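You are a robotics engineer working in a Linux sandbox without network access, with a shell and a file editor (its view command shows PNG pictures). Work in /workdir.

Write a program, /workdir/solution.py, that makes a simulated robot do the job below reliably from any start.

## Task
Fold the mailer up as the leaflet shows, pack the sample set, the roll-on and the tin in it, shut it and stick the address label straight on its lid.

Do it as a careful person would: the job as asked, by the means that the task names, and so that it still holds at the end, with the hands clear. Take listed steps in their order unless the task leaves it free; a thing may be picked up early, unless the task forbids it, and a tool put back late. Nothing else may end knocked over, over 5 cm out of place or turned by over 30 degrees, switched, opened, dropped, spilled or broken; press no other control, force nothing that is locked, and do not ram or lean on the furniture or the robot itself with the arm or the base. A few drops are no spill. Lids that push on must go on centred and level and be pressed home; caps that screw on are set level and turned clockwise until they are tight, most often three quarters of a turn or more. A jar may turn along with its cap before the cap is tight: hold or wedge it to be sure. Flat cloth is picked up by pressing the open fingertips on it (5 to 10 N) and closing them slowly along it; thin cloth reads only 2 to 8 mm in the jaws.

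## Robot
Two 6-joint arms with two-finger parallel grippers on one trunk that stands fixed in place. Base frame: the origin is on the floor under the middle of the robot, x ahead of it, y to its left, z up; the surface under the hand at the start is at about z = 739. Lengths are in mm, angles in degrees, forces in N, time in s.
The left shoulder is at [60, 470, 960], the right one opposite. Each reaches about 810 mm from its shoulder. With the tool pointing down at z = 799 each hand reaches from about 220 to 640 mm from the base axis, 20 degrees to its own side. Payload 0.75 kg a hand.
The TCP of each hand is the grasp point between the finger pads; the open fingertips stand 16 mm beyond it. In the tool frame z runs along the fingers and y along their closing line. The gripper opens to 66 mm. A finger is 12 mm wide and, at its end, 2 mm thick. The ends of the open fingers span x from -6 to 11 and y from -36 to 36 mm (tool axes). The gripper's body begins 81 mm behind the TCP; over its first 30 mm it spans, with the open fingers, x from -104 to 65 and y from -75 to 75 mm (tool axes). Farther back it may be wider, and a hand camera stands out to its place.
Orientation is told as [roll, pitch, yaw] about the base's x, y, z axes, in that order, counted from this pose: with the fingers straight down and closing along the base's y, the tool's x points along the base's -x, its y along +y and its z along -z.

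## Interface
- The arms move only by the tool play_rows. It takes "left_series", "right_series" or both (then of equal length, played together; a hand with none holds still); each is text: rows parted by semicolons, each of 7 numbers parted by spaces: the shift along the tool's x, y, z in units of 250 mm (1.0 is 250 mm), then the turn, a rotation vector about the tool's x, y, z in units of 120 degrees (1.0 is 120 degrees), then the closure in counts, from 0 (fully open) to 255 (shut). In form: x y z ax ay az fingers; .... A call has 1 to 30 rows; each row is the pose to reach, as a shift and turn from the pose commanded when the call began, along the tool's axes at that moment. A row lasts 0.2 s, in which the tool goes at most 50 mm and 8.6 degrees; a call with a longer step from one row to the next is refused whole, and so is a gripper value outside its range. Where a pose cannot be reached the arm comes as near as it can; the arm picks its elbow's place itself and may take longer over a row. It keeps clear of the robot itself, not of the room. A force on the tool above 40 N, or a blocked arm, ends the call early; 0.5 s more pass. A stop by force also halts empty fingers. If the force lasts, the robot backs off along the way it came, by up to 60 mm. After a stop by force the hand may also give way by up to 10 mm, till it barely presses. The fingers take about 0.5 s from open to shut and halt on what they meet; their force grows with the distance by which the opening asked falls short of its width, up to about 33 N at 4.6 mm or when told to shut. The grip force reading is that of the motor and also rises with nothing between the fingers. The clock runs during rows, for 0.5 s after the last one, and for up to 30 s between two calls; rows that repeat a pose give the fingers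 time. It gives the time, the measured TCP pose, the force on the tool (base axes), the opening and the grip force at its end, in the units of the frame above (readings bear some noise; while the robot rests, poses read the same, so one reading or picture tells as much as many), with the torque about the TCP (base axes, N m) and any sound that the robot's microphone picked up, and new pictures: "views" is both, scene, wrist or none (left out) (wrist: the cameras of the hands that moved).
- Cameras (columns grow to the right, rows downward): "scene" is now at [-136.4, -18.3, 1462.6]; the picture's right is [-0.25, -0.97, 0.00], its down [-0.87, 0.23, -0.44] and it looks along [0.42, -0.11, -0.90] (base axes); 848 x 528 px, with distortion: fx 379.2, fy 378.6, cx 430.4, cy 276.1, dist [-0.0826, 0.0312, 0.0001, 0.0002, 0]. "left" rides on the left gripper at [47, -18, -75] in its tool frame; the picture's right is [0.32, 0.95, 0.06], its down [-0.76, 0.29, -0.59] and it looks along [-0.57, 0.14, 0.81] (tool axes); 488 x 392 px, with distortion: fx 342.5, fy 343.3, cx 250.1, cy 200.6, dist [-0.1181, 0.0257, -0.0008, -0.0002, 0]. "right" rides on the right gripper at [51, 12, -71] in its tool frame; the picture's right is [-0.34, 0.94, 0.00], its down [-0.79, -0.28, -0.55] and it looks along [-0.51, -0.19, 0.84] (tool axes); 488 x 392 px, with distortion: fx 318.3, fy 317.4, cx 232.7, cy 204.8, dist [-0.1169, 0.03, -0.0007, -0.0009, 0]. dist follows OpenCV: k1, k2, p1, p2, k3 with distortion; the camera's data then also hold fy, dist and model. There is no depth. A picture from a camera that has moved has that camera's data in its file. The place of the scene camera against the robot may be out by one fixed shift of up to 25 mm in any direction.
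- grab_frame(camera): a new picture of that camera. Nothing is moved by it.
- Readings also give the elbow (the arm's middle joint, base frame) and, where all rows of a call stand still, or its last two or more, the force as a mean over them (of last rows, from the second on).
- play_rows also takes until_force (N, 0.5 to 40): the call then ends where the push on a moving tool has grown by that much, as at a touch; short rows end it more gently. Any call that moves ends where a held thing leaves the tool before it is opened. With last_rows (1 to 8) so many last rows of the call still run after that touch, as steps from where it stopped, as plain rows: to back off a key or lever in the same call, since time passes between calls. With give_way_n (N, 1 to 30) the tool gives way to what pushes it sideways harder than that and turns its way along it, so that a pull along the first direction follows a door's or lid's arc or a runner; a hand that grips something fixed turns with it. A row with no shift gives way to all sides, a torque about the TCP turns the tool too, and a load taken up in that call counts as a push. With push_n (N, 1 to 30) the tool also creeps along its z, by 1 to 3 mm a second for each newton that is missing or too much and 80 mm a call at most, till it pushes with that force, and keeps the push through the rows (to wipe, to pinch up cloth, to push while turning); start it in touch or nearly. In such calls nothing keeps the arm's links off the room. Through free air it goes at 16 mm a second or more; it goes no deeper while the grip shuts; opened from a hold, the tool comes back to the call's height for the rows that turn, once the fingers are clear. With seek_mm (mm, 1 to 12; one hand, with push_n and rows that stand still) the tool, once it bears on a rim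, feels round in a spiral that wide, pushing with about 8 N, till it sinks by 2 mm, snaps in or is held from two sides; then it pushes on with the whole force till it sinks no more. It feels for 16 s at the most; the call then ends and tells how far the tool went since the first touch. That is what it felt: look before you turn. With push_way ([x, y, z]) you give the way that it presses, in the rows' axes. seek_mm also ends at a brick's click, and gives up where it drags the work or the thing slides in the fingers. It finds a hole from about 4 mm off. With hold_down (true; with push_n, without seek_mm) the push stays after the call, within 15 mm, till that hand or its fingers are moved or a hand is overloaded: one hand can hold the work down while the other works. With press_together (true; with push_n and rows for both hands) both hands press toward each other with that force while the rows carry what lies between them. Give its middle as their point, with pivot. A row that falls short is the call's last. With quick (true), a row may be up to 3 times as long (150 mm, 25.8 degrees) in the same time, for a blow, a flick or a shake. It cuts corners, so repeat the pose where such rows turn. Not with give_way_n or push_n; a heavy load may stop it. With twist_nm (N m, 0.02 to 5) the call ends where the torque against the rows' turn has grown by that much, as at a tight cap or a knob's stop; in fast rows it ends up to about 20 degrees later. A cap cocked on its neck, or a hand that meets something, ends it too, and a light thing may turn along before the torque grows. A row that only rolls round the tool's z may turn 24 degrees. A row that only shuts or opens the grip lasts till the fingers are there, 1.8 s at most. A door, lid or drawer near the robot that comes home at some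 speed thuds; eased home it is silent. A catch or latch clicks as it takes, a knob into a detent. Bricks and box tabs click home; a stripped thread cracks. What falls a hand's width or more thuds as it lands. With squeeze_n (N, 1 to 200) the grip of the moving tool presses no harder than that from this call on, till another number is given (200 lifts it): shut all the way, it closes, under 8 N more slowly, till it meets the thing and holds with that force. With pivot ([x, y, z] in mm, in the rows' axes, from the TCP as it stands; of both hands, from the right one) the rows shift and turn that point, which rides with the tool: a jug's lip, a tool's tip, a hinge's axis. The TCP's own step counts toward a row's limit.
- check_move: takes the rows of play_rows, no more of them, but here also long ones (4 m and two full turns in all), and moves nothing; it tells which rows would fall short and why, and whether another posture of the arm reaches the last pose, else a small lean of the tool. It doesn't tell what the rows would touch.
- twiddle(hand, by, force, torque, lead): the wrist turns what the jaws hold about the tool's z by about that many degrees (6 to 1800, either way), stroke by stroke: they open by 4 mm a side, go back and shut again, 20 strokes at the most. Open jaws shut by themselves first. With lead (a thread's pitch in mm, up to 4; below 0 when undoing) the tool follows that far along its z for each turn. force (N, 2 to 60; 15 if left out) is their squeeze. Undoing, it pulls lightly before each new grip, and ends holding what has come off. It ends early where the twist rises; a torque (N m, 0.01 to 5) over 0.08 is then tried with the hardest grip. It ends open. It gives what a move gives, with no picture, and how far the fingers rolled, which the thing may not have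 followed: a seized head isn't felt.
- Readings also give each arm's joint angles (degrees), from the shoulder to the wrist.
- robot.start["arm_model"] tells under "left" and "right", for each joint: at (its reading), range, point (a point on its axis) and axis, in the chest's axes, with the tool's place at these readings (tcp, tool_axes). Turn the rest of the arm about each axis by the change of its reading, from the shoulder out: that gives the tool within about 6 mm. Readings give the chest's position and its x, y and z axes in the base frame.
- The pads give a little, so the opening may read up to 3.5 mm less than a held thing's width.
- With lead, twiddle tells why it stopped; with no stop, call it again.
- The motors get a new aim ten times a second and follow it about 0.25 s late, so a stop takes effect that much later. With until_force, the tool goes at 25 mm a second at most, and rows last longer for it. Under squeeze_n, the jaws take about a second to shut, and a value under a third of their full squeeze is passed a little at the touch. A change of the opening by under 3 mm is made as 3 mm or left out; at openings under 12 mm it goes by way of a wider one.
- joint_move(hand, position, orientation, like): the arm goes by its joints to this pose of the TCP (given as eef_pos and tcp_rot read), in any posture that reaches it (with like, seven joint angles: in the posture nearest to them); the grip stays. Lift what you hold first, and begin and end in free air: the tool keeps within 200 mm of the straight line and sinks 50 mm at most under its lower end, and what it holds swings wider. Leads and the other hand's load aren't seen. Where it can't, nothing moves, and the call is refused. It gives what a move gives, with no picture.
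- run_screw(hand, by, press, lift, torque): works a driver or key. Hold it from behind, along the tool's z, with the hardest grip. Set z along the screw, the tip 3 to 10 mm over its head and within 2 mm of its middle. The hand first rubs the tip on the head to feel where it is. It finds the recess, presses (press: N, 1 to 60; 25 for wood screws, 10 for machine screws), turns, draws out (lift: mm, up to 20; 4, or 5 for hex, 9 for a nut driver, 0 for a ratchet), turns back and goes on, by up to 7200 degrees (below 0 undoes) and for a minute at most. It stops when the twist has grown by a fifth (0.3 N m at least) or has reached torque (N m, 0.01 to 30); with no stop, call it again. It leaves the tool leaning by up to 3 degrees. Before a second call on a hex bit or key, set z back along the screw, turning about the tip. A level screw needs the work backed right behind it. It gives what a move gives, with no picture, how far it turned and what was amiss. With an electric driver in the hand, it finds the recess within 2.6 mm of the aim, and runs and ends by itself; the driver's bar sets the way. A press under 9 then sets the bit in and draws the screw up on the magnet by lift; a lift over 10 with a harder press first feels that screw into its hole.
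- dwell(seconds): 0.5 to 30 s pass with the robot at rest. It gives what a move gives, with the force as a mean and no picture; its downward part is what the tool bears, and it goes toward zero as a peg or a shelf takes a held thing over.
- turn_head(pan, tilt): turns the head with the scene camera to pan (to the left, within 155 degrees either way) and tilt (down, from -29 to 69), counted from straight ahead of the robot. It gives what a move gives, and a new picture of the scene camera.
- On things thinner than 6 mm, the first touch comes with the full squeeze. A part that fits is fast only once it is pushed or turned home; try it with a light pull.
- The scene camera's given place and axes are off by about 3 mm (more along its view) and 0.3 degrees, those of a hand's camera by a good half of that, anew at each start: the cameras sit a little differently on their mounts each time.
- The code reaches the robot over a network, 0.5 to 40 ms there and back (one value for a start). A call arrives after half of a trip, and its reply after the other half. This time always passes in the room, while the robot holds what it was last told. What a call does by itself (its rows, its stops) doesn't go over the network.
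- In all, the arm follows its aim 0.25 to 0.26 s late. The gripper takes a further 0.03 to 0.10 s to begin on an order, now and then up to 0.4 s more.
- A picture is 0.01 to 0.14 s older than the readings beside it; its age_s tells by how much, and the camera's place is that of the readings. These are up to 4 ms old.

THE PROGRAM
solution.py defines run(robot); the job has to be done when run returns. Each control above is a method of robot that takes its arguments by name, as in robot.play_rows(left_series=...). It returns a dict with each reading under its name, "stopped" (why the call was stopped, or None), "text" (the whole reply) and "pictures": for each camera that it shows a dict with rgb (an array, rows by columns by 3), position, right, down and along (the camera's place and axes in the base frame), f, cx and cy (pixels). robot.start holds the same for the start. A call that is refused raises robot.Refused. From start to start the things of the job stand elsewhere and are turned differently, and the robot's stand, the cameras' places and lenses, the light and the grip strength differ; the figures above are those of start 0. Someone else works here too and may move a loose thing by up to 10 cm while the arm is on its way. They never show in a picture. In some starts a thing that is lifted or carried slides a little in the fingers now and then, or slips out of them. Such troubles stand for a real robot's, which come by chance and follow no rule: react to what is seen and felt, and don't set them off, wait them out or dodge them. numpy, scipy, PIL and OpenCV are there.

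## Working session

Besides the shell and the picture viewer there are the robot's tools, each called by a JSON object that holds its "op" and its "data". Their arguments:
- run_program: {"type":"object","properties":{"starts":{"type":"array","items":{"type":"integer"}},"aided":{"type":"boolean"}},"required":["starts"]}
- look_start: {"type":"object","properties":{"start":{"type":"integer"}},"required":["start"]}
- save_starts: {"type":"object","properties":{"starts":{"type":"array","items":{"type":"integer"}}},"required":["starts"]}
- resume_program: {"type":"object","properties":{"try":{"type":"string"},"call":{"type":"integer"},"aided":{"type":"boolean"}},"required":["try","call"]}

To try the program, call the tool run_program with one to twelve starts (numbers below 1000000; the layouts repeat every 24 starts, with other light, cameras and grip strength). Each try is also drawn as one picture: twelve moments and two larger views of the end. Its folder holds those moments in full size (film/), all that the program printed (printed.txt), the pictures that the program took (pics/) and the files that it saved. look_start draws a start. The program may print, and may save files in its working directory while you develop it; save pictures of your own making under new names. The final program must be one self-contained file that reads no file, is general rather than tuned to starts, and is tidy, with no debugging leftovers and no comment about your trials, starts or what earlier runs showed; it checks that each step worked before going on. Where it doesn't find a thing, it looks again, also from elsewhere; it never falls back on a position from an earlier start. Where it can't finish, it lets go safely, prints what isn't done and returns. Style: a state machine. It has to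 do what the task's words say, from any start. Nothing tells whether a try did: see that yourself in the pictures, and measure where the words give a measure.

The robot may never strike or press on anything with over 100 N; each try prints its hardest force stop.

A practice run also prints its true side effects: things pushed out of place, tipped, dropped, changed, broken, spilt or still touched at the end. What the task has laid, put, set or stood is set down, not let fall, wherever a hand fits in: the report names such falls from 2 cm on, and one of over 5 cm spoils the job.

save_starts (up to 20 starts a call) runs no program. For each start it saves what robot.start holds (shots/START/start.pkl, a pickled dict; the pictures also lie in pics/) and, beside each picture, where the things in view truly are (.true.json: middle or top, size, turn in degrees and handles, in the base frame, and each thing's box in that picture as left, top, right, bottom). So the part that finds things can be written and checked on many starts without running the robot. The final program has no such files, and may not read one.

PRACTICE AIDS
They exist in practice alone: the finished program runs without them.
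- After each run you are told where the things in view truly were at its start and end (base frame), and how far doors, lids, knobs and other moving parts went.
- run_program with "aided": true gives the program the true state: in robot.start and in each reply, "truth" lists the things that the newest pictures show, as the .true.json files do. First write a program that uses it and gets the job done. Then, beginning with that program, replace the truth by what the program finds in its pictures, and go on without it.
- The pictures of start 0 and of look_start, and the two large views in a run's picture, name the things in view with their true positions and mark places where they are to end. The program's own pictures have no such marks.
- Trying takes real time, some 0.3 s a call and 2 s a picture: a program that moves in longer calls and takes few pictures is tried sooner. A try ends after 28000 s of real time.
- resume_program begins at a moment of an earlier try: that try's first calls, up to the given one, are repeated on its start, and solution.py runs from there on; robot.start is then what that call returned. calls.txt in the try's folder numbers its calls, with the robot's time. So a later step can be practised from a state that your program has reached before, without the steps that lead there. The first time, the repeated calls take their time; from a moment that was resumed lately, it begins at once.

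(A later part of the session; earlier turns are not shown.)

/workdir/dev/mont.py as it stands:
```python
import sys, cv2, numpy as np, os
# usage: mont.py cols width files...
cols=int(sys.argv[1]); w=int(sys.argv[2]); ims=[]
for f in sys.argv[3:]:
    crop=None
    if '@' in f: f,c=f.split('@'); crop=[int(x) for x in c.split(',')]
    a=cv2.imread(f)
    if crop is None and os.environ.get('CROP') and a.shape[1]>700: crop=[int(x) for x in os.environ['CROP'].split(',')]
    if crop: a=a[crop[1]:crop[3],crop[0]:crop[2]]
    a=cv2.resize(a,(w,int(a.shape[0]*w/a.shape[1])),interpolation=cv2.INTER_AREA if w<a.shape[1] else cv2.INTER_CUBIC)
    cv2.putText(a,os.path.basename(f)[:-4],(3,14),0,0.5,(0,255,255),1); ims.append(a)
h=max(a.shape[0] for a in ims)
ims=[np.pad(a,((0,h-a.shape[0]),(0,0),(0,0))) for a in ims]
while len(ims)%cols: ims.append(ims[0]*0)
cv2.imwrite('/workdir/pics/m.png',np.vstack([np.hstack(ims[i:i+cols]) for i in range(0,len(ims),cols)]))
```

{"op": "run_program", "data": {"starts": [96,97,98,99,100,101,102,103,104,105,106,115]}}

```text
start 96: the program ran to its end; ended at 1084 s after 665 calls; force stops 0; side effects: none; picture: runs/080_start96/film.png
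truly, at the start (base frame, mm): mailer middle [309.0, -64.0, 741.0], turned -104.0 degrees; sample set middle [464.0, 198.0, 747.0], turned 57.0 degrees; mailer inside top [313.0, -65.0, 742.0], turned -104.0 degrees; roll-on middle [317.0, 266.0, 748.0], turned -45.0 degrees; tin middle [563.0, 298.0, 747.0], turned 45.0 degrees; address label middle [395.0, -345.0, 815.0], turned -109.0 degrees; mailer left inner wall middle [359.0, 141.0, 741.0], turned to 0.0 degrees (shut 90.0, open 0.0); mailer left wall top middle [350.0, 104.0, 741.0], turned to 0.0 degrees (shut 90.0, open 0.0); mailer back wall middle [401.0, -86.0, 741.0], turned to -0.0 degrees (shut 90.0, open 0.0); mailer left outer wall middle [341.0, 66.0, 741.0], turned to -0.0 degrees (shut 90.0, open 0.0); mailer right back ear middle [370.0, -204.0, 741.0], turned to 0.0 degrees (shut 90.0, open 0.0); mailer right outer wall middle [277.0, -194.0, 741.0], turned to -0.0 degrees (shut 90.0, open 0.0); mailer left back ear middle [428.0, 32.0, 741.0], turned to 0.0 degrees (shut 90.0, open 0.0); mailer front wall middle [217.0, -41.0, 741.0], turned to 0.0 degrees (shut 90.0, open 0.0); mailer lid middle [491.0, -108.0, 741.0], turned to -0.0 degrees (shut 90.0, open 0.0); mailer left front ear middle [247.0, 76.0, 741.0], turned to -0.0 degrees (shut 90.0, open 0.0)
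truly, at the end (base frame, mm): address label middle [381.0, -23.0, 811.0], turned -89.0 degrees; label feeder middle [436.0, -359.0, 777.0], turned -109.0 degrees; mailer right wall top middle [378.0, -103.0, 812.0], turned to 93.7 degrees (shut 90.0, open 0.0); mailer left wall top middle [379.0, 88.0, 812.0], turned to 93.3 degrees (shut 90.0, open 0.0); mailer right outer wall middle [378.0, -106.0, 777.0], turned to 89.6 degrees (shut 90.0, open 0.0); mailer left outer wall middle [379.0, 91.0, 777.0], turned to 89.6 degrees (shut 90.0, open 0.0); mailer right inner wall middle [378.0, -99.0, 776.0], turned to 85.7 degrees (shut 90.0, open 0.0); mailer left lid wing middle [380.0, 78.0, 783.0], turned to 93.2 degrees (shut 90.0, open 0.0); mailer left inner wall middle [379.0, 84.0, 776.0], turned to 86.2 degrees (shut 90.0, open 0.0); mailer lid middle [379.0, -7.0, 809.0], turned to 91.4 degrees (shut 90.0, open 0.0); mailer front wall middle [319.0, -7.0, 776.0], turned to 89.4 degrees (shut 90.0, open 0.0); mailer tuck flap middle [322.0, -7.0, 775.0], turned to 88.2 degrees (shut 90.0, open 0.0); mailer back wall middle [437.0, -8.0, 776.0], turned to 90.9 degrees (shut 90.0, open 0.0); face cloth middle [332.0, -625.0, 765.0], its own corners [[304.0, -567.0, 744.0], [364.0, -664.0, 747.0], [397.0, -727.0, 744.0], [369.0, -579.0, 776.0]], 23% lying open
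truly, parts that move: mailer left inner wall turns from 90 (shut) to 0 (open) degrees: 0 at the start, 0 to 110.2 on the way, 86.2 at the end; mailer left wall top turns from 90 (shut) to 0 (open) degrees: 0 at the start, 0 to 94.4 on the way, 93.3 at the end; mailer back wall turns from 90 (shut) to 0 (open) degrees: -0 at the start, -0 to 91.1 on the way, 90.9 at the end; mailer left outer wall turns from 90 (shut) to 0 (open) degrees: -0 at the start, -0 to 90.3 on the way, 89.6 at the end; mailer right back ear turns from 90 (shut) to 0 (open) degrees: 0 at the start, 0 to 148.2 on the way, 89.5 at the end; mailer right outer wall turns from 90 (shut) to 0 (open) degrees: -0 at the start, -0.1 to 90 on the way, 89.6 at the end; mailer left back ear turns from 90 (shut) to 0 (open) degrees: 0 at the start, 0 to 147 on the way, 89.5 at the end; mailer front wall turns from 90 (shut) to 0 (open) degrees: 0 at the start, 0 to 147.7 on the way, 89.4 at the end
LAY_OUT: the sample set is not between the fingers

start 97: the program ran to its end; ended at 1080 s after 650 calls; force stops 0; side effects: none; picture: runs/080_start97/film.png
truly, at the start (base frame, mm): mailer middle [313.0, -30.0, 736.0], turned -92.0 degrees; sample set middle [516.0, 222.0, 742.0], turned 88.0 degrees; mailer inside top [317.0, -30.0, 737.0], turned -92.0 degrees; roll-on middle [388.0, 293.0, 743.0], turned -89.0 degrees; tin middle [230.0, 226.0, 742.0], turned -37.0 degrees; address label middle [429.0, -353.0, 809.0], turned -64.0 degrees; mailer left inner wall middle [320.0, 181.0, 736.0], turned to 0.0 degrees (shut 90.0, open 0.0); mailer left wall top middle [319.0, 143.0, 736.0], turned to 0.0 degrees (shut 90.0, open 0.0); mailer left outer wall middle [317.0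, 104.0, 736.0], turned to -0.0 degrees (shut 90.0, open 0.0); mailer left back ear middle [410.0, 88.0, 736.0], turned to 0.0 degrees (shut 90.0, open 0.0); mailer front wall middle [219.0, -27.0, 736.0], turned to 0.0 degrees (shut 90.0, open 0.0); mailer right outer wall middle [308.0, -164.0, 736.0], turned to -0.0 degrees (shut 90.0, open 0.0); mailer right front ear middle [215.0, -148.0, 736.0], turned to -0.0 degrees (shut 90.0, open 0.0); mailer right wall top middle [307.0, -203.0, 736.0], turned to 0.0 degrees (shut 90.0, open 0.0); mailer back wall middle [407.0, -33.0, 736.0], turned to -0.0 degrees (shut 90.0, open 0.0); mailer right back ear middle [402.0, -155.0, 736.0], turned to 0.0 degrees (shut 90.0, open 0.0)
truly, at the end (base frame, mm): address label middle [379.0, -32.0, 807.0], turned -91.0 degrees; label feeder middle [468.0, -335.0, 772.0], turned -64.0 degrees; mailer left wall top middle [377.0, 79.0, 806.0], turned to 93.2 degrees (shut 90.0, open 0.0); mailer right wall top middle [374.0, -111.0, 806.0], turned to 93.3 degrees (shut 90.0, open 0.0); mailer left outer wall middle [377.0, 83.0, 771.0], turned to 89.6 degrees (shut 90.0, open 0.0); mailer right outer wall middle [374.0, -114.0, 771.0], turned to 89.6 degrees (shut 90.0, open 0.0); mailer left lid wing middle [378.0, 70.0, 778.0], turned to 91.8 degrees (shut 90.0, open 0.0); mailer left inner wall middle [377.0, 76.0, 771.0], turned to 86.2 degrees (shut 90.0, open 0.0); mailer right inner wall middle [374.0, -107.0, 771.0], turned to 86.1 degrees (shut 90.0, open 0.0); mailer lid middle [376.0, -16.0, 804.0], turned to 91.3 degrees (shut 90.0, open 0.0); mailer front wall middle [316.0, -15.0, 771.0], turned to 89.3 degrees (shut 90.0, open 0.0); mailer tuck flap middle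 [319.0, -15.0, 770.0], turned to 88.4 degrees (shut 90.0, open 0.0); mailer back wall middle [434.0, -17.0, 771.0], turned to 91.1 degrees (shut 90.0, open 0.0); face cloth middle [365.0, -628.0, 760.0], its own corners [[338.0, -570.0, 739.0], [398.0, -667.0, 741.0], [431.0, -731.0, 739.0], [403.0, -582.0, 770.0]], 23% lying open
truly, parts that move: mailer left inner wall turns from 90 (shut) to 0 (open) degrees: 0 at the start, 0 to 110.4 on the way, 86.2 at the end; mailer left wall top turns from 90 (shut) to 0 (open) degrees: 0 at the start, 0 to 96.4 on the way, 93.2 at the end; mailer left outer wall turns from 90 (shut) to 0 (open) degrees: -0 at the start, -0 to 90.4 on the way, 89.6 at the end; mailer left back ear turns from 90 (shut) to 0 (open) degrees: 0 at the start, 0 to 145.6 on the way, 89.5 at the end; mailer front wall turns from 90 (shut) to 0 (open) degrees: 0 at the start, 0 to 146.8 on the way, 89.3 at the end; mailer right outer wall turns from 90 (shut) to 0 (open) degrees: -0 at the start, -0.1 to 90.3 on the way, 89.6 at the end; mailer right front ear turns from 90 (shut) to 0 (open) degrees: -0 at the start, -24.3 to 144.8 on the way, 89.5 at the end; mailer right wall top turns from 90 (shut) to 0 (open) degrees: 0 at the start, 0 to 97.6 on the way, 93.3 at the end

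start 98: the program ran to its end; ended at 1130 s after 666 calls; force stops 0; side effects: none; picture: runs/080_start98/film.png
truly, at the start (base frame, mm): mailer middle [315.0, -145.0, 733.0], turned -105.0 degrees; sample set middle [534.0, 1.0, 740.0], turned -124.0 degrees; mailer inside top [319.0, -146.0, 735.0], turned -105.0 degrees; roll-on middle [581.0, 124.0, 740.0], turned -154.0 degrees; tin middle [327.0, 152.0, 739.0], turned 53.0 degrees; address label middle [487.0, -443.0, 807.0], turned -127.0 degrees; mailer left inner wall middle [369.0, 59.0, 733.0], turned to 0.0 degrees (shut 90.0, open 0.0); mailer left wall top middle [360.0, 22.0, 733.0], turned to -0.0 degrees (shut 90.0, open 0.0); mailer left outer wall middle [349.0, -15.0, 733.0], turned to 0.0 degrees (shut 90.0, open 0.0); mailer left back ear middle [436.0, -52.0, 733.0], turned to 0.0 degrees (shut 90.0, open 0.0); label feeder middle [522.0, -469.0, 769.0], turned -127.0 degrees; mailer left front ear middle [256.0, -4.0, 733.0], turned to 0.0 degrees (shut 90.0, open 0.0); mailer right lid wing middle [467.0, -303.0, 733.0], turned to 0.0 degrees (shut 90.0, open 0.0); mailer right back ear middle [374.0, -286.0, 733.0], turned to 0.0 degrees (shut 90.0, open 0.0); mailer left lid wing middle [525.0, -84.0, 733.0], turned to 0.0 degrees (shut 90.0, open 0.0); mailer lid middle [496.0, -193.0, 733.0], turned to 0.0 degrees (shut 90.0, open 0.0)
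truly, at the end (base frame, mm): address label middle [381.0, -36.0, 804.0], turned -90.0 degrees; mailer right wall top middle [376.0, -113.0, 804.0], turned to 93.5 degrees (shut 90.0, open 0.0); mailer left wall top middle [380.0, 77.0, 804.0], turned to 93.7 degrees (shut 90.0, open 0.0); mailer right outer wall middle [376.0, -117.0, 769.0], turned to 89.6 degrees (shut 90.0, open 0.0); mailer left outer wall middle [380.0, 80.0, 769.0], turned to 89.6 degrees (shut 90.0, open 0.0); mailer right inner wall middle [376.0, -110.0, 769.0], turned to 85.9 degrees (shut 90.0, open 0.0); mailer left lid wing middle [381.0, 68.0, 776.0], turned to 92.0 degrees (shut 90.0, open 0.0); mailer left inner wall middle [380.0, 73.0, 769.0], turned to 85.8 degrees (shut 90.0, open 0.0); label feeder middle [522.0, -469.0, 769.0], turned -127.0 degrees; mailer lid middle [378.0, -18.0, 802.0], turned to 91.3 degrees (shut 90.0, open 0.0); mailer front wall middle [319.0, -17.0, 769.0], turned to 89.3 degrees (shut 90.0, open 0.0); mailer tuck flap middle [322.0, -17.0, 768.0], turned to 88.3 degrees (shut 90.0, open 0.0); mailer back wall middle [436.0, -19.0, 769.0], turned to 91.0 degrees (shut 90.0, open 0.0)
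truly, parts that move: mailer left inner wall turns from 90 (shut) to 0 (open) degrees: 0 at the start, 0 to 110.1 on the way, 85.8 at the end; mailer left wall top turns from 90 (shut) to 0 (open) degrees: -0 at the start, -0 to 94.6 on the way, 93.7 at the end; mailer left outer wall turns from 90 (shut) to 0 (open) degrees: 0 at the start, 0 to 90.3 on the way, 89.6 at the end; mailer left back ear turns from 90 (shut) to 0 (open) degrees: 0 at the start, 0 to 145.1 on the way, 89.5 at the end; mailer left front ear turns from 90 (shut) to 0 (open) degrees: 0 at the start, -24.2 to 139.6 on the way, 89.5 at the end; mailer right lid wing turns from 90 (shut) to 0 (open) degrees: 0 at the start, -2.2 to 155.8 on the way, 92.7 at the end; mailer right back ear turns from 90 (shut) to 0 (open) degrees: 0 at the start, 0 to 146.5 on the way, 89.5 at the end; mailer left lid wing turns from 90 (shut) to 0 (open) degrees: 0 at the start, 0 to 154.6 on the way, 92 at the end

start 99: the program ran to its end; ended at 1154 s after 709 calls; force stops 0; side effects: none; picture: runs/080_start99/film.png
truly, at the start (base frame, mm): mailer middle [299.0, -94.0, 739.0], turned -110.0 degrees; sample set middle [258.0, 148.0, 745.0], turned -150.0 degrees; mailer inside top [303.0, -95.0, 740.0], turned -110.0 degrees; roll-on middle [559.0, 128.0, 745.0], turned 41.0 degrees; tin middle [407.0, 166.0, 745.0], turned 37.0 degrees; address label middle [394.0, -421.0, 812.0], turned -113.0 degrees; mailer right back ear middle [345.0, -240.0, 739.0], turned to 0.0 degrees (shut 90.0, open 0.0); mailer back wall middle [388.0, -126.0, 739.0], turned to -0.0 degrees (shut 90.0, open 0.0); mailer right lid wing middle [437.0, -264.0, 739.0], turned to 0.0 degrees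 (shut 90.0, open 0.0); mailer right outer wall middle [253.0, -220.0, 739.0], turned to -0.0 degrees (shut 90.0, open 0.0); mailer lid middle [475.0, -158.0, 739.0], turned to -0.0 degrees (shut 90.0, open 0.0); mailer right wall top middle [240.0, -257.0, 739.0], turned to 0.0 degrees (shut 90.0, open 0.0); mailer right inner wall middle [227.0, -293.0, 739.0], turned to 0.0 degrees (shut 90.0, open 0.0); mailer tuck flap middle [559.0, -188.0, 739.0], turned to -0.0 degrees (shut 90.0, open 0.0); mailer left back ear middle [428.0, -11.0, 739.0], turned to 0.0 degrees (shut 90.0, open 0.0); mailer front wall middle [210.0, -62.0, 739.0], turned to 0.0 degrees (shut 90.0, open 0.0)
truly, at the end (base frame, mm): address label middle [378.0, -36.0, 810.0], turned -90.0 degrees; mailer left wall top middle [376.0, 75.0, 810.0], turned to 93.3 degrees (shut 90.0, open 0.0); mailer right wall top middle [373.0, -115.0, 810.0], turned to 92.7 degrees (shut 90.0, open 0.0); label feeder middle [433.0, -438.0, 775.0], turned -113.0 degrees; mailer left outer wall middle [376.0, 78.0, 774.0], turned to 89.6 degrees (shut 90.0, open 0.0); mailer right outer wall middle [373.0, -119.0, 774.0], turned to 89.6 degrees (shut 90.0, open 0.0); mailer left lid wing middle [378.0, 66.0, 781.0], turned to 92.7 degrees (shut 90.0, open 0.0); mailer left inner wall middle [376.0, 71.0, 774.0], turned to 86.1 degrees (shut 90.0, open 0.0); mailer right inner wall middle [374.0, -111.0, 774.0], turned to 86.7 degrees (shut 90.0, open 0.0); mailer lid middle [375.0, -20.0, 807.0], turned to 91.5 degrees (shut 90.0, open 0.0); mailer front wall middle [315.0, -19.0, 774.0], turned to 89.4 degrees (shut 90.0, open 0.0); mailer tuck flap middle [319.0, -19.0, 773.0], turned to 88.1 degrees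 (shut 90.0, open 0.0); mailer back wall middle [433.0, -21.0, 774.0], turned to 90.8 degrees (shut 90.0, open 0.0); mailer leaflet middle [734.0, -119.0, 870.0], turned -93.0 degrees
truly, parts that move: mailer right back ear turns from 90 (shut) to 0 (open) degrees: 0 at the start, 0 to 146.9 on the way, 89.5 at the end; mailer back wall turns from 90 (shut) to 0 (open) degrees: -0 at the start, -0 to 91.1 on the way, 90.8 at the end; mailer right lid wing turns from 90 (shut) to 0 (open) degrees: 0 at the start, 0 to 156.4 on the way, 93.1 at the end; mailer right outer wall turns from 90 (shut) to 0 (open) degrees: -0 at the start, -0.1 to 90.4 on the way, 89.6 at the end; mailer lid turns from 90 (shut) to 0 (open) degrees: -0 at the start, -1.4 to 91.5 on the way, 91.5 at the end; mailer right wall top turns from 90 (shut) to 0 (open) degrees: 0 at the start, 0 to 94.2 on the way, 92.7 at the end; mailer right inner wall turns from 90 (shut) to 0 (open) degrees: 0 at the start, 0 to 110.3 on the way, 86.7 at the end; mailer tuck flap turns from 90 (shut) to 0 (open) degrees: -0 at the start, -3.5 to 105.2 on the way, 88.1 at the end
PACK: the roll-on is not between the fingers

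start 100: the program ran to its end; ended at 1109 s after 683 calls; force stops 0; side effects: none; picture: runs/080_start100/film.png
truly, at the start (base frame, mm): mailer middle [293.0, -57.0, 733.0], turned -77.0 degrees; sample set middle [572.0, 235.0, 739.0], turned 12.0 degrees; mailer inside top [297.0, -56.0, 734.0], turned -77.0 degrees; roll-on middle [450.0, 205.0, 739.0], turned -68.0 degrees; tin middle [287.0, 223.0, 739.0], turned -86.0 degrees; address label middle [467.0, -391.0, 807.0], turned -63.0 degrees; mailer right outer wall middle [322.0, -187.0, 733.0], turned to -0.0 degrees (shut 90.0, open 0.0); mailer right back ear middle [410.0, -155.0, 733.0], turned to 0.0 degrees (shut 90.0, open 0.0); mailer right wall top middle [331.0, -225.0, 733.0], turned to 0.0 degrees (shut 90.0, open 0.0); mailer left back ear middle [358.0, 82.0, 733.0], turned to 0.0 degrees (shut 90.0, open 0.0); mailer right inner wall middle [339.0, -263.0, 733.0], turned to 0.0 degrees (shut 90.0, open 0.0); mailer left lid wing middle [452.0, 95.0, 733.0], turned to 0.0 degrees (shut 90.0, open 0.0); mailer left inner wall middle [247.0, 149.0, 733.0], turned to 0.0 degrees (shut 90.0, open 0.0); mailer left wall top middle [256.0, 112.0, 733.0], turned to 0.0 degrees (shut 90.0, open 0.0); mailer left outer wall middle [264.0, 74.0, 733.0], turned to -0.0 degrees (shut 90.0, open 0.0); mailer right lid wing middle [501.0, -127.0, 733.0], turned to 0.0 degrees (shut 90.0, open 0.0)
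truly, at the end (base frame, mm): address label middle [389.0, -36.0, 804.0], turned -90.0 degrees; mailer right wall top middle [385.0, -116.0, 804.0], turned to 93.4 degrees (shut 90.0, open 0.0); mailer left wall top middle [386.0, 75.0, 804.0], turned to 93.9 degrees (shut 90.0, open 0.0); label feeder middle [505.0, -371.0, 769.0], turned -63.0 degrees; mailer right outer wall middle [385.0, -119.0, 769.0], turned to 89.6 degrees (shut 90.0, open 0.0); mailer left outer wall middle [386.0, 78.0, 769.0], turned to 89.6 degrees (shut 90.0, open 0.0); mailer left lid wing middle [387.0, 67.0, 775.0], turned to 90.0 degrees (shut 90.0, open 0.0); mailer right inner wall middle [385.0, -112.0, 769.0], turned to 86.0 degrees (shut 90.0, open 0.0); mailer left inner wall middle [386.0, 71.0, 769.0], turned to 85.5 degrees (shut 90.0, open 0.0); mailer lid middle [386.0, -20.0, 802.0], turned to 91.5 degrees (shut 90.0, open 0.0); mailer front wall middle [326.0, -20.0, 768.0], turned to 89.4 degrees (shut 90.0, open 0.0); mailer tuck flap middle [329.0, -20.0, 767.0], turned to 88.1 degrees (shut 90.0, open 0.0); mailer back wall middle [444.0, -21.0, 769.0], turned to 90.8 degrees (shut 90.0, open 0.0); face cloth middle [340.0, -669.0, 758.0], its own corners [[315.0, -609.0, 736.0], [370.0, -710.0, 739.0], [399.0, -776.0, 736.0], [380.0, -626.0, 768.0]], 23% lying open
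truly, parts that move: mailer right outer wall turns from 90 (shut) to 0 (open) degrees: -0 at the start, -0.1 to 90.3 on the way, 89.6 at the end; mailer right back ear turns from 90 (shut) to 0 (open) degrees: 0 at the start, 0 to 148.9 on the way, 89.5 at the end; mailer right wall top turns from 90 (shut) to 0 (open) degrees: 0 at the start, 0 to 98 on the way, 93.4 at the end; mailer left back ear turns from 90 (shut) to 0 (open) degrees: 0 at the start, 0 to 146 on the way, 89.6 at the end; mailer right inner wall turns from 90 (shut) to 0 (open) degrees: 0 at the start, 0 to 110.3 on the way, 86 at the end; mailer left lid wing turns from 90 (shut) to 0 (open) degrees: 0 at the start, -1.6 to 155.1 on the way, 90 at the end; mailer left inner wall turns from 90 (shut) to 0 (open) degrees: 0 at the start, 0 to 110 on the way, 85.5 at the end; mailer left wall top turns from 90 (shut) to 0 (open) degrees: 0 at the start, 0 to 97.1 on the way, 93.9 at the end
PACK: the tin is not between the fingers

start 101: the program ran to its end; ended at 736 s after 514 calls; force stops 0; side effects: none; picture: runs/080_start101/film.png
truly, at the start (base frame, mm): mailer middle [307.0, 11.0, 747.0], turned -60.0 degrees; sample set middle [546.0, 281.0, 753.0], turned 144.0 degrees; mailer inside top [311.0, 13.0, 748.0], turned -60.0 degrees; roll-on middle [366.0, 305.0, 753.0], turned 157.0 degrees; tin middle [291.0, 273.0, 754.0], turned -107.0 degrees; address label middle [414.0, -347.0, 820.0], turned -95.0 degrees; mailer left lid wing middle [413.0, 203.0, 747.0], turned to 0.0 degrees (shut 90.0, open 0.0); mailer left back ear middle [328.0, 162.0, 747.0], turned to 0.0 degrees (shut 90.0, open 0.0); mailer right front ear middle [287.0, -141.0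, 747.0], turned to -0.0 degrees (shut 90.0, open 0.0); mailer front wall middle [226.0, -36.0, 747.0], turned to 0.0 degrees (shut 90.0, open 0.0); mailer lid middle [470.0, 104.0, 747.0], turned to -0.0 degrees (shut 90.0, open 0.0); mailer right outer wall middle [374.0, -105.0, 747.0], turned to -0.0 degrees (shut 90.0, open 0.0); mailer back wall middle [389.0, 58.0, 747.0], turned to -0.0 degrees (shut 90.0, open 0.0); mailer left outer wall middle [241.0, 127.0, 747.0], turned to -0.0 degrees (shut 90.0, open 0.0); mailer left wall top middle [221.0, 161.0, 747.0], turned to 0.0 degrees (shut 90.0, open 0.0); mailer left inner wall middle [202.0, 194.0, 747.0], turned to 0.0 degrees (shut 90.0, open 0.0)
truly, at the end (base frame, mm): mailer middle [307.0, 11.0, 747.0], turned -60.0 degrees; sample set middle [546.0, 281.0, 753.0], turned 144.0 degrees; mailer inside top [311.0, 13.0, 748.0], turned -60.0 degrees; roll-on middle [366.0, 305.0, 753.0], turned 157.0 degrees; tin middle [291.0, 273.0, 754.0], turned -107.0 degrees; address label middle [414.0, -347.0, 820.0], turned -95.0 degrees; label feeder middle [457.0, -351.0, 783.0], turned -95.0 degrees; mailer right inner wall middle [413.0, -172.0, 747.0], turned to 0.0 degrees (shut 90.0, open 0.0); mailer right wall top middle [394.0, -139.0, 747.0], turned to 0.0 degrees (shut 90.0, open 0.0); mailer right front ear middle [287.0, -141.0, 747.0], turned to -0.0 degrees (shut 90.0, open 0.0); mailer left lid wing middle [413.0, 203.0, 747.0], turned to 0.0 degrees (shut 90.0, open 0.0); mailer left back ear middle [328.0, 162.0, 747.0], turned to 0.0 degrees (shut 90.0, open 0.0); mailer right outer wall middle [374.0, -105.0, 747.0], turned to -0.0 degrees (shut 90.0, open 0.0); mailer left inner wall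 middle [202.0, 194.0, 747.0], turned to 0.0 degrees (shut 90.0, open 0.0); mailer left wall top middle [221.0, 161.0, 747.0], turned to 0.0 degrees (shut 90.0, open 0.0); mailer left outer wall middle [241.0, 127.0, 747.0], turned to -0.0 degrees (shut 90.0, open 0.0)
truly, parts that move: mailer left lid wing turns from 90 (shut) to 0 (open) degrees: 0 at the start, 0 to 0 on the way, 0 at the end; mailer left back ear turns from 90 (shut) to 0 (open) degrees: 0 at the start, 0 to 0 on the way, 0 at the end; mailer right front ear turns from 90 (shut) to 0 (open) degrees: -0 at the start, -0 to -0 on the way, -0 at the end; mailer front wall turns from 90 (shut) to 0 (open) degrees: 0 at the start, 0 to 0 on the way, 0 at the end; mailer lid turns from 90 (shut) to 0 (open) degrees: -0 at the start, -0 to -0 on the way, -0 at the end; mailer right outer wall turns from 90 (shut) to 0 (open) degrees: -0 at the start, -0 to -0 on the way, -0 at the end; mailer back wall turns from 90 (shut) to 0 (open) degrees: -0 at the start, -0 to -0 on the way, -0 at the end; mailer left outer wall turns from 90 (shut) to 0 (open) degrees: -0 at the start, -0 to -0 on the way, -0 at the end
MEASURE: the right camera's views of the blank do not agree
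MEASURE: the right camera's views of the blank do not agree
MEASURE: the right camera's views of the blank do not agree
MEASURE: the right camera's views of the blank do not agree
MEASURE: the right camera's views of the blank do not agree
MEASURE: the right camera's views of the blank do not agree
Not done: folding the mailer, packing the goods, shutting the lid, sticking the label on

start 102: the program ran to its end; ended at 411 s after 282 calls; force stops 0; side effects: none; picture: runs/080_start102/film.png
truly, at the start (base frame, mm): mailer middle [319.0, -123.0, 739.0], turned -93.0 degrees; sample set middle [458.0, 139.0, 745.0], turned 5.0 degrees; mailer inside top [323.0, -123.0, 740.0], turned -93.0 degrees; roll-on middle [575.0, 141.0, 745.0], turned -42.0 degrees; tin middle [327.0, 273.0, 745.0], turned 152.0 degrees; address label middle [470.0, -358.0, 813.0], turned -128.0 degrees; mailer left inner wall middle [331.0, 88.0, 739.0], turned to 0.0 degrees (shut 90.0, open 0.0); mailer left wall top middle [329.0, 50.0, 739.0], turned to 0.0 degrees (shut 90.0, open 0.0); mailer back wall middle [413.0, -128.0, 739.0], turned to -0.0 degrees (shut 90.0, open 0.0); mailer left outer wall middle [326.0, 11.0, 739.0], turned to -0.0 degrees (shut 90.0, open 0.0); mailer front wall middle [225.0, -117.0, 739.0], turned to 0.0 degrees (shut 90.0, open 0.0); mailer left back ear middle [419.0, -7.0, 739.0], turned to 0.0 degrees (shut 90.0, open 0.0); mailer right outer wall middle [311.0, -256.0, 739.0], turned to -0.0 degrees (shut 90.0, open 0.0); mailer left front ear middle [233.0, 4.0, 739.0], turned to -0.0 degrees (shut 90.0, open 0.0); mailer right back ear middle [405.0, -249.0, 739.0], turned to 0.0 degrees (shut 90.0, open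 0.0); mailer right front ear middle [219.0, -239.0, 739.0], turned to -0.0 degrees (shut 90.0, open 0.0)
truly, at the end (base frame, mm): mailer middle [319.0, -123.0, 739.0], turned -93.0 degrees; sample set middle [458.0, 139.0, 745.0], turned 5.0 degrees; mailer inside top [323.0, -123.0, 740.0], turned -93.0 degrees; roll-on middle [575.0, 141.0, 745.0], turned -42.0 degrees; tin middle [327.0, 273.0, 745.0], turned 152.0 degrees; address label middle [470.0, -358.0, 813.0], turned -128.0 degrees; mailer right inner wall middle [307.0, -333.0, 739.0], turned to 0.0 degrees (shut 90.0, open 0.0); mailer right wall top middle [309.0, -295.0, 739.0], turned to 0.0 degrees (shut 90.0, open 0.0); mailer right outer wall middle [311.0, -256.0, 739.0], turned to -0.0 degrees (shut 90.0, open 0.0); label feeder middle [504.0, -384.0, 775.0], turned -128.0 degrees; mailer right back ear middle [405.0, -249.0, 739.0], turned to 0.0 degrees (shut 90.0, open 0.0); mailer left inner wall middle [331.0, 88.0, 739.0], turned to 0.0 degrees (shut 90.0, open 0.0); mailer left wall top middle [329.0, 50.0, 739.0], turned to 0.0 degrees (shut 90.0, open 0.0); mailer right front ear middle [219.0, -239.0, 739.0], turned to -0.0 degrees (shut 90.0, open 0.0); mailer right lid wing middle [500.0, -246.0, 739.0], turned to 0.0 degrees (shut 90.0, open 0.0); mailer left outer wall middle [326.0, 11.0, 739.0], turned to -0.0 degrees (shut 90.0, open 0.0)
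truly, parts that move: mailer left inner wall turns from 90 (shut) to 0 (open) degrees: 0 at the start, 0 to 0 on the way, 0 at the end; mailer left wall top turns from 90 (shut) to 0 (open) degrees: 0 at the start, 0 to 0 on the way, 0 at the end; mailer back wall turns from 90 (shut) to 0 (open) degrees: -0 at the start, -0 to -0 on the way, -0 at the end; mailer left outer wall turns from 90 (shut) to 0 (open) degrees: -0 at the start, -0 to -0 on the way, -0 at the end; mailer front wall turns from 90 (shut) to 0 (open) degrees: 0 at the start, 0 to 0 on the way, 0 at the end; mailer left back ear turns from 90 (shut) to 0 (open) degrees: 0 at the start, 0 to 0 on the way, 0 at the end; mailer right outer wall turns from 90 (shut) to 0 (open) degrees: -0 at the start, -0 to -0 on the way, -0 at the end; mailer left front ear turns from 90 (shut) to 0 (open) degrees: -0 at the start, -0 to -0 on the way, -0 at the end
MEASURE: the left camera's views of the blank do not agree
MEASURE: the left camera's views of the blank do not agree
MEASURE: the left camera's views of the blank do not agree
MEASURE: the left camera's views of the blank do not agree
MEASURE: the left camera's views of the blank do not agree
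MEASURE: the left camera's views of the blank do not agree
Not done: folding the mailer, packing the goods, shutting the lid, sticking the label on

start 103: the program ran to its end; ended at 1126 s after 659 calls; force stops 0; side effects: none; picture: runs/080_start103/film.png
truly, at the start (base frame, mm): mailer middle [302.0, -187.0, 735.0], turned -69.0 degrees; sample set middle [472.0, 148.0, 741.0], turned 94.0 degrees; mailer inside top [306.0, -185.0, 736.0], turned -69.0 degrees; roll-on middle [600.0, 120.0, 741.0], turned 126.0 degrees; tin middle [365.0, 51.0, 741.0], turned -89.0 degrees; address label middle [470.0, -497.0, 808.0], turned -65.0 degrees; mailer left back ear middle [346.0, -40.0, 735.0], turned to 0.0 degrees (shut 90.0, open 0.0); mailer left lid wing middle [438.0, -14.0, 735.0], turned to 0.0 degrees (shut 90.0, open 0.0); mailer left inner wall middle [228.0, 11.0, 735.0], turned to 0.0 degrees (shut 90.0, open 0.0); mailer left wall top middle [241.0, -25.0, 735.0], turned to 0.0 degrees (shut 90.0, open 0.0); mailer right wall top middle [363.0, -348.0, 735.0], turned to 0.0 degrees (shut 90.0, open 0.0); mailer right outer wall middle [349.0, -312.0, 735.0], turned to -0.0 degrees (shut 90.0, open 0.0); mailer right inner wall middle [376.0, -384.0, 735.0], turned to 0.0 degrees (shut 90.0, open 0.0); mailer right back ear middle [432.0, -267.0, 735.0], turned to 0.0 degrees (shut 90.0, open 0.0); mailer left outer wall middle [255.0, -61.0, 735.0], turned to -0.0 degrees (shut 90.0, open 0.0); label feeder middle [509.0, -479.0, 771.0], turned -65.0 degrees
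truly, at the end (base frame, mm): address label middle [375.0, -34.0, 805.0], turned -90.0 degrees; mailer right wall top middle [371.0, -113.0, 805.0], turned to 92.9 degrees (shut 90.0, open 0.0); mailer left wall top middle [371.0, 77.0, 805.0], turned to 93.2 degrees (shut 90.0, open 0.0); mailer right outer wall middle [371.0, -116.0, 770.0], turned to 89.6 degrees (shut 90.0, open 0.0); mailer left outer wall middle [371.0, 81.0, 770.0], turned to 89.6 degrees (shut 90.0, open 0.0); mailer right inner wall middle [371.0, -109.0, 770.0], turned to 86.6 degrees (shut 90.0, open 0.0); mailer left inner wall middle [371.0, 73.0, 770.0], turned to 86.2 degrees (shut 90.0, open 0.0); label feeder middle [509.0, -479.0, 771.0], turned -65.0 degrees; mailer lid middle [371.0, -18.0, 803.0], turned to 91.2 degrees (shut 90.0, open 0.0); mailer front wall middle [311.0, -18.0, 770.0], turned to 89.3 degrees (shut 90.0, open 0.0); mailer tuck flap middle [314.0, -18.0, 769.0], turned to 88.4 degrees (shut 90.0, open 0.0); mailer back wall middle [429.0, -18.0, 770.0], turned to 91.1 degrees (shut 90.0, open 0.0); mailer leaflet middle [746.0, -136.0, 866.0], turned -95.0 degrees
truly, parts that move: mailer left back ear turns from 90 (shut) to 0 (open) degrees: 0 at the start, 0 to 147.3 on the way, 89.5 at the end; mailer left lid wing turns from 90 (shut) to 0 (open) degrees: 0 at the start, 0 to 156.4 on the way, 92.7 at the end; mailer left inner wall turns from 90 (shut) to 0 (open) degrees: 0 at the start, 0 to 109.9 on the way, 86.2 at the end; mailer left wall top turns from 90 (shut) to 0 (open) degrees: 0 at the start, 0 to 94.1 on the way, 93.2 at the end; mailer right wall top turns from 90 (shut) to 0 (open) degrees: 0 at the start, 0 to 94.1 on the way, 92.9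 at the end; mailer right outer wall turns from 90 (shut) to 0 (open) degrees: -0 at the start, -0.1 to 90.4 on the way, 89.6 at the end; mailer right inner wall turns from 90 (shut) to 0 (open) degrees: 0 at the start, 0 to 110.6 on the way, 86.6 at the end; mailer right back ear turns from 90 (shut) to 0 (open) degrees: 0 at the start, 0 to 147.3 on the way, 89.5 at the end
PACK: the sample set does not lie where it was

start 104: the program ran to its end; ended at 1083 s after 649 calls; force stops 0; side effects: none; picture: runs/080_start104/film.png
truly, at the start (base frame, mm): mailer middle [284.0, -26.0, 748.0], turned -94.0 degrees; sample set middle [412.0, 245.0, 755.0], turned 113.0 degrees; mailer inside top [288.0, -26.0, 750.0], turned -94.0 degrees; roll-on middle [555.0, 265.0, 755.0], turned -30.0 degrees; tin middle [284.0, 275.0, 755.0], turned 27.0 degrees; address label middle [416.0, -389.0, 822.0], turned -81.0 degrees; mailer left inner wall middle [300.0, 185.0, 748.0], turned to 0.0 degrees (shut 90.0, open 0.0); mailer left wall top middle [297.0, 146.0, 748.0], turned to 0.0 degrees (shut 90.0, open 0.0); mailer left back ear middle [386.0, 88.0, 748.0], turned to 0.0 degrees (shut 90.0, open 0.0); mailer left outer wall middle [294.0, 108.0, 748.0], turned to -0.0 degrees (shut 90.0, open 0.0); mailer left lid wing middle [479.0, 73.0, 748.0], turned to 0.0 degrees (shut 90.0, open 0.0); mailer left front ear middle [200.0, 102.0, 748.0], turned to -0.0 degrees (shut 90.0, open 0.0); mailer right outer wall middle [274.0, -160.0, 748.0], turned to -0.0 degrees (shut 90.0, open 0.0); mailer back wall middle [378.0, -33.0, 748.0], turned to -0.0 degrees (shut 90.0, open 0.0); mailer front wall middle [190.0, -19.0, 748.0], turned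 to 0.0 degrees (shut 90.0, open 0.0); mailer right front ear middle [182.0, -140.0, 748.0], turned to -0.0 degrees (shut 90.0, open 0.0)
truly, at the end (base frame, mm): address label middle [392.0, -30.0, 819.0], turned -88.0 degrees; label feeder middle [459.0, -383.0, 784.0], turned -81.0 degrees; mailer left wall top middle [387.0, 82.0, 819.0], turned to 93.5 degrees (shut 90.0, open 0.0); mailer right wall top middle [391.0, -108.0, 819.0], turned to 93.9 degrees (shut 90.0, open 0.0); mailer left outer wall middle [387.0, 86.0, 784.0], turned to 89.6 degrees (shut 90.0, open 0.0); mailer right outer wall middle [391.0, -111.0, 784.0], turned to 89.6 degrees (shut 90.0, open 0.0); mailer left lid wing middle [388.0, 73.0, 790.0], turned to 93.2 degrees (shut 90.0, open 0.0); mailer left inner wall middle [387.0, 79.0, 784.0], turned to 86.0 degrees (shut 90.0, open 0.0); mailer right inner wall middle [391.0, -104.0, 784.0], turned to 85.5 degrees (shut 90.0, open 0.0); mailer lid middle [389.0, -13.0, 817.0], turned to 91.3 degrees (shut 90.0, open 0.0); mailer front wall middle [330.0, -14.0, 783.0], turned to 89.3 degrees (shut 90.0, open 0.0); mailer tuck flap middle [333.0, -14.0, 782.0], turned to 88.3 degrees (shut 90.0, open 0.0); mailer back wall middle [447.0, -11.0, 784.0], turned to 91.0 degrees (shut 90.0, open 0.0); face cloth middle [270.0, -636.0, 773.0], its own corners [[249.0, -575.0, 751.0], [298.0, -678.0, 754.0], [323.0, -745.0, 752.0], [313.0, -594.0, 783.0]], 23% lying open
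truly, parts that move: mailer left inner wall turns from 90 (shut) to 0 (open) degrees: 0 at the start, 0 to 110.1 on the way, 86 at the end; mailer left wall top turns from 90 (shut) to 0 (open) degrees: 0 at the start, 0 to 94.1 on the way, 93.5 at the end; mailer left back ear turns from 90 (shut) to 0 (open) degrees: 0 at the start, 0 to 145.4 on the way, 89.5 at the end; mailer left outer wall turns from 90 (shut) to 0 (open) degrees: -0 at the start, -0 to 90.4 on the way, 89.6 at the end; mailer left lid wing turns from 90 (shut) to 0 (open) degrees: 0 at the start, 0 to 157 on the way, 93.2 at the end; mailer left front ear turns from 90 (shut) to 0 (open) degrees: -0 at the start, -26.3 to 144.6 on the way, 89.5 at the end; mailer right outer wall turns from 90 (shut) to 0 (open) degrees: -0 at the start, -0.1 to 90.4 on the way, 89.6 at the end; mailer back wall turns from 90 (shut) to 0 (open) degrees: -0 at the start, -0 to 91.2 on the way, 91 at the end

start 105: the program ran to its end; ended at 1087 s after 657 calls; force stops 0; side effects: none; picture: runs/080_start105/film.png
truly, at the start (base frame, mm): mailer middle [262.0, -52.0, 732.0], turned -126.0 degrees; sample set middle [572.0, 109.0, 739.0], turned 55.0 degrees; mailer inside top [265.0, -54.0, 734.0], turned -126.0 degrees; roll-on middle [447.0, 184.0, 739.0], turned -39.0 degrees; tin middle [259.0, 183.0, 739.0], turned 109.0 degrees; address label middle [542.0, -378.0, 806.0], turned -79.0 degrees; mailer lid middle [413.0, -163.0, 732.0], turned to -0.0 degrees (shut 90.0, open 0.0); mailer back wall middle [339.0, -108.0, 732.0], turned to -0.0 degrees (shut 90.0, open 0.0); mailer right lid wing middle [346.0, -254.0, 732.0], turned to 0.0 degrees (shut 90.0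, open 0.0); mailer right back ear middle [266.0, -205.0, 732.0], turned to 0.0 degrees (shut 90.0, open 0.0); mailer tuck flap middle [486.0, -215.0, 732.0], turned to -0.0 degrees (shut 90.0, open 0.0); mailer left lid wing middle [481.0, -71.0, 732.0], turned to 0.0 degrees (shut 90.0, open 0.0); mailer left wall top middle [364.0, 88.0, 732.0], turned to 0.0 degrees (shut 90.0, open 0.0); mailer left inner wall middle [387.0, 119.0, 732.0], turned to 0.0 degrees (shut 90.0, open 0.0); mailer left front ear middle [259.0, 101.0, 732.0], turned to -0.0 degrees (shut 90.0, open 0.0); mailer left outer wall middle [341.0, 56.0, 732.0], turned to -0.0 degrees (shut 90.0, open 0.0)
truly, at the end (base frame, mm): address label middle [377.0, -34.0, 803.0], turned -90.0 degrees; mailer left wall top middle [372.0, 75.0, 803.0], turned to 93.1 degrees (shut 90.0, open 0.0); mailer right wall top middle [374.0, -115.0, 803.0], turned to 93.0 degrees (shut 90.0, open 0.0); mailer left outer wall middle [372.0, 78.0, 768.0], turned to 89.6 degrees (shut 90.0, open 0.0); mailer right outer wall middle [374.0, -119.0, 768.0], turned to 89.6 degrees (shut 90.0, open 0.0); mailer left lid wing middle [374.0, 65.0, 775.0], turned to 92.8 degrees (shut 90.0, open 0.0); mailer left inner wall middle [372.0, 71.0, 768.0], turned to 86.3 degrees (shut 90.0, open 0.0); mailer right inner wall middle [373.0, -112.0, 768.0], turned to 86.4 degrees (shut 90.0, open 0.0); label feeder middle [585.0, -370.0, 768.0], turned -79.0 degrees; mailer lid middle [373.0, -20.0, 801.0], turned to 91.3 degrees (shut 90.0, open 0.0); mailer front wall middle [314.0, -21.0, 768.0], turned to 89.3 degrees (shut 90.0, open 0.0); mailer tuck flap middle [317.0, -21.0, 767.0], turned to 88.3 degrees (shut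 90.0, open 0.0); mailer back wall middle [431.0, -20.0, 768.0], turned to 91.0 degrees (shut 90.0, open 0.0); face cloth middle [301.0, -684.0, 757.0], its own corners [[276.0, -624.0, 736.0], [330.0, -725.0, 738.0], [359.0, -791.0, 736.0], [341.0, -641.0, 767.0]], 23% lying open
truly, parts that move: mailer lid turns from 90 (shut) to 0 (open) degrees: -0 at the start, -1.5 to 91.3 on the way, 91.3 at the end; mailer back wall turns from 90 (shut) to 0 (open) degrees: -0 at the start, -0 to 91.1 on the way, 91 at the end; mailer right lid wing turns from 90 (shut) to 0 (open) degrees: 0 at the start, -0.3 to 154.7 on the way, 92 at the end; mailer right back ear turns from 90 (shut) to 0 (open) degrees: 0 at the start, 0 to 149.1 on the way, 89.5 at the end; mailer tuck flap turns from 90 (shut) to 0 (open) degrees: -0 at the start, -2.8 to 105.2 on the way, 88.3 at the end; mailer left lid wing turns from 90 (shut) to 0 (open) degrees: 0 at the start, 0 to 156.3 on the way, 92.8 at the end; mailer left wall top turns from 90 (shut) to 0 (open) degrees: 0 at the start, 0 to 94.2 on the way, 93.1 at the end; mailer left inner wall turns from 90 (shut) to 0 (open) degrees: 0 at the start, 0 to 110 on the way, 86.3 at the end

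start 106: the program ran to its end; ended at 1114 s after 684 calls; force stops 0; side effects: none; picture: runs/080_start106/film.png
truly, at the start (base frame, mm): mailer middle [261.0, -97.0, 733.0], turned -75.0 degrees; sample set middle [447.0, 176.0, 740.0], turned -167.0 degrees; mailer inside top [265.0, -96.0, 735.0], turned -75.0 degrees; roll-on middle [577.0, 78.0, 739.0], turned 128.0 degrees; tin middle [378.0, 246.0, 739.0], turned -71.0 degrees; address label middle [574.0, -323.0, 807.0], turned -93.0 degrees; mailer right back ear middle [383.0, -190.0, 733.0], turned to 0.0 degrees (shut 90.0, open 0.0); mailer right lid wing middle [472.0, -158.0, 733.0], turned to 0.0 degrees (shut 90.0, open 0.0); mailer right outer wall middle [296.0, -226.0, 733.0], turned to -0.0 degrees (shut 90.0, open 0.0); mailer back wall middle [353.0, -72.0, 733.0], turned to -0.0 degrees (shut 90.0, open 0.0); mailer right wall top middle [307.0, -264.0, 733.0], turned to 0.0 degrees (shut 90.0, open 0.0); mailer right inner wall middle [317.0, -301.0, 733.0], turned to 0.0 degrees (shut 90.0, open 0.0); mailer lid middle [442.0, -48.0, 733.0], turned to -0.0 degrees (shut 90.0, open 0.0); mailer left back ear middle [320.0, 44.0, 733.0], turned to 0.0 degrees (shut 90.0, open 0.0); mailer left lid wing middle [413.0, 61.0, 733.0], turned to 0.0 degrees (shut 90.0, open 0.0); mailer right front ear middle [203.0, -239.0, 733.0], turned to -0.0 degrees (shut 90.0, open 0.0)
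truly, at the end (base frame, mm): address label middle [380.0, -37.0, 804.0], turned -91.0 degrees; mailer right wall top middle [375.0, -117.0, 804.0], turned to 92.9 degrees (shut 90.0, open 0.0); mailer left wall top middle [378.0, 73.0, 804.0], turned to 93.3 degrees (shut 90.0, open 0.0); mailer right outer wall middle [375.0, -121.0, 769.0], turned to 89.6 degrees (shut 90.0, open 0.0); mailer left outer wall middle [378.0, 76.0, 769.0], turned to 89.6 degrees (shut 90.0, open 0.0); mailer right inner wall middle [375.0, -114.0, 769.0], turned to 86.5 degrees (shut 90.0, open 0.0); mailer left lid wing middle [379.0, 64.0, 776.0], turned to 91.6 degrees (shut 90.0, open 0.0); mailer left inner wall middle [378.0, 69.0, 769.0], turned to 86.1 degrees (shut 90.0, open 0.0); mailer lid middle [377.0, -22.0, 802.0], turned to 91.3 degrees (shut 90.0, open 0.0); label feeder middle [617.0, -325.0, 769.0], turned -93.0 degrees; mailer front wall middle [317.0, -21.0, 769.0], turned to 89.3 degrees (shut 90.0, open 0.0); mailer tuck flap middle [320.0, -22.0, 768.0], turned to 88.4 degrees (shut 90.0, open 0.0); mailer back wall middle [435.0, -23.0, 769.0], turned to 91.0 degrees (shut 90.0, open 0.0); face cloth middle [370.0, -667.0, 758.0], its own corners [[340.0, -609.0, 737.0], [404.0, -704.0, 739.0], [439.0, -767.0, 737.0], [406.0, -619.0, 768.0]], 23% lying open
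truly, parts that move: mailer right back ear turns from 90 (shut) to 0 (open) degrees: 0 at the start, 0 to 147.3 on the way, 89.5 at the end; mailer right lid wing turns from 90 (shut) to 0 (open) degrees: 0 at the start, -0.5 to 156.1 on the way, 92.6 at the end; mailer right outer wall turns from 90 (shut) to 0 (open) degrees: -0 at the start, -0.1 to 90.4 on the way, 89.6 at the end; mailer back wall turns from 90 (shut) to 0 (open) degrees: -0 at the start, -0 to 91.1 on the way, 91 at the end; mailer right wall top turns from 90 (shut) to 0 (open) degrees: 0 at the start, 0 to 94.2 on the way, 92.9 at the end; mailer right inner wall turns from 90 (shut) to 0 (open) degrees: 0 at the start, 0 to 110 on the way, 86.5 at the end; mailer lid turns from 90 (shut) to 0 (open) degrees: -0 at the start, -1.4 to 91.3 on the way, 91.3 at the end; mailer left back ear turns from 90 (shut) to 0 (open) degrees: 0 at the start, 0 to 145.2 on the way, 89.5 at the end
LAY_OUT: the move was stopped: stopped in row 4 (left hand): the held thing left the tool; the commanded pose is now the measured one
LAY_OUT: the move was stopped: stopped in row 1 (left hand): the held thing left the tool; the commanded pose is now the measured one

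start 115: the program ran to its end; ended at 1127 s after 664 calls; force stops 0; side effects: none; picture: runs/080_start115/film.png
truly, at the start (base frame, mm): mailer middle [346.0, -114.0, 732.0], turned -117.0 degrees; sample set middle [604.0, 59.0, 738.0], turned -135.0 degrees; mailer inside top [350.0, -116.0, 733.0], turned -117.0 degrees; roll-on middle [496.0, 172.0, 738.0], turned -173.0 degrees; tin middle [321.0, 146.0, 739.0], turned -8.0 degrees; address label middle [455.0, -422.0, 806.0], turned -88.0 degrees; mailer left front ear middle [318.0, 37.0, 732.0], turned to -0.0 degrees (shut 90.0, open 0.0); mailer right lid wing middle [463.0, -299.0, 732.0], turned to 0.0 degrees (shut 90.0, open 0.0); label feeder middle [498.0, -420.0, 768.0], turned -88.0 degrees; mailer right back ear middle [375.0, -264.0, 732.0], turned to 0.0 degrees (shut 90.0, open 0.0); mailer left wall top middle [424.0, 41.0, 732.0], turned to 0.0 degrees (shut 90.0, open 0.0); mailer left outer wall middle [407.0, 6.0, 732.0], turned to -0.0 degrees (shut 90.0, open 0.0); mailer left inner wall middle [441.0, 75.0, 732.0], turned to 0.0 degrees (shut 90.0, open 0.0); mailer lid middle [514.0, -198.0, 732.0], turned to -0.0 degrees (shut 90.0, open 0.0); mailer back wall middle [431.0, -156.0, 732.0], turned to -0.0 degrees (shut 90.0, open 0.0); mailer right outer wall middle [286.0, -233.0, 732.0], turned to -0.0 degrees (shut 90.0, open 0.0)
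truly, at the end (base frame, mm): address label middle [370.0, -34.0, 803.0], turned -90.0 degrees; mailer right wall top middle [366.0, -115.0, 803.0], turned to 93.3 degrees (shut 90.0, open 0.0); mailer left wall top middle [366.0, 75.0, 803.0], turned to 93.8 degrees (shut 90.0, open 0.0); mailer right outer wall middle [366.0, -119.0, 768.0], turned to 89.6 degrees (shut 90.0, open 0.0); mailer left outer wall middle [366.0, 78.0, 768.0], turned to 89.6 degrees (shut 90.0, open 0.0); mailer right inner wall middle [366.0, -112.0, 768.0], turned to 86.1 degrees (shut 90.0, open 0.0); mailer left inner wall middle [366.0, 71.0, 768.0], turned to 85.6 degrees (shut 90.0, open 0.0); label feeder middle [498.0, -420.0, 768.0], turned -88.0 degrees; mailer lid middle [366.0, -20.0, 801.0], turned to 91.2 degrees (shut 90.0, open 0.0); mailer front wall middle [307.0, -20.0, 767.0], turned to 89.3 degrees (shut 90.0, open 0.0); mailer tuck flap middle [310.0, -20.0, 766.0], turned to 88.4 degrees (shut 90.0, open 0.0); mailer back wall middle [424.0, -20.0, 768.0], turned to 91.1 degrees (shut 90.0, open 0.0)
truly, parts that move: mailer left front ear turns from 90 (shut) to 0 (open) degrees: -0 at the start, -23.2 to 144.9 on the way, 89.5 at the end; mailer right lid wing turns from 90 (shut) to 0 (open) degrees: 0 at the start, -2.9 to 153.2 on the way, 91 at the end; mailer right back ear turns from 90 (shut) to 0 (open) degrees: 0 at the start, 0 to 147.8 on the way, 89.5 at the end; mailer left wall top turns from 90 (shut) to 0 (open) degrees: 0 at the start, 0 to 94.9 on the way, 93.8 at the end; mailer left outer wall turns from 90 (shut) to 0 (open) degrees: -0 at the start, -0.1 to 90.3 on the way, 89.6 at the end; mailer left inner wall turns from 90 (shut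) to 0 (open) degrees: 0 at the start, 0 to 110.2 on the way, 85.6 at the end; mailer lid turns from 90 (shut) to 0 (open) degrees: -0 at the start, -1.4 to 91.3 on the way, 91.2 at the end; mailer back wall turns from 90 (shut) to 0 (open) degrees: -0 at the start, -0 to 91.1 on the way, 91.1 at the end
PACK: the move was stopped: stopped in row 6 (left hand): the held thing left the tool; the commanded pose is now the measured one
```

```bash
cd /workdir; cd runs; A=$(ls 080_start101/pics/*_right.png | sed -n '2p;4p;7p;10p'); B=$(ls 080_start102/pics/*_left.png | sed -n '2p;4p;7p;10p'); python3 ../dev/mont.py 4 360 $A $B; echo $A $B
```

```text
080_start101/pics/054_right.png 080_start101/pics/061_right.png 080_start101/pics/073_right.png 080_start101/pics/087_right.png 080_start102/pics/007_left.png 080_start102/pics/016_left.png 080_start102/pics/026_left.png 080_start102/pics/040_left.png
```

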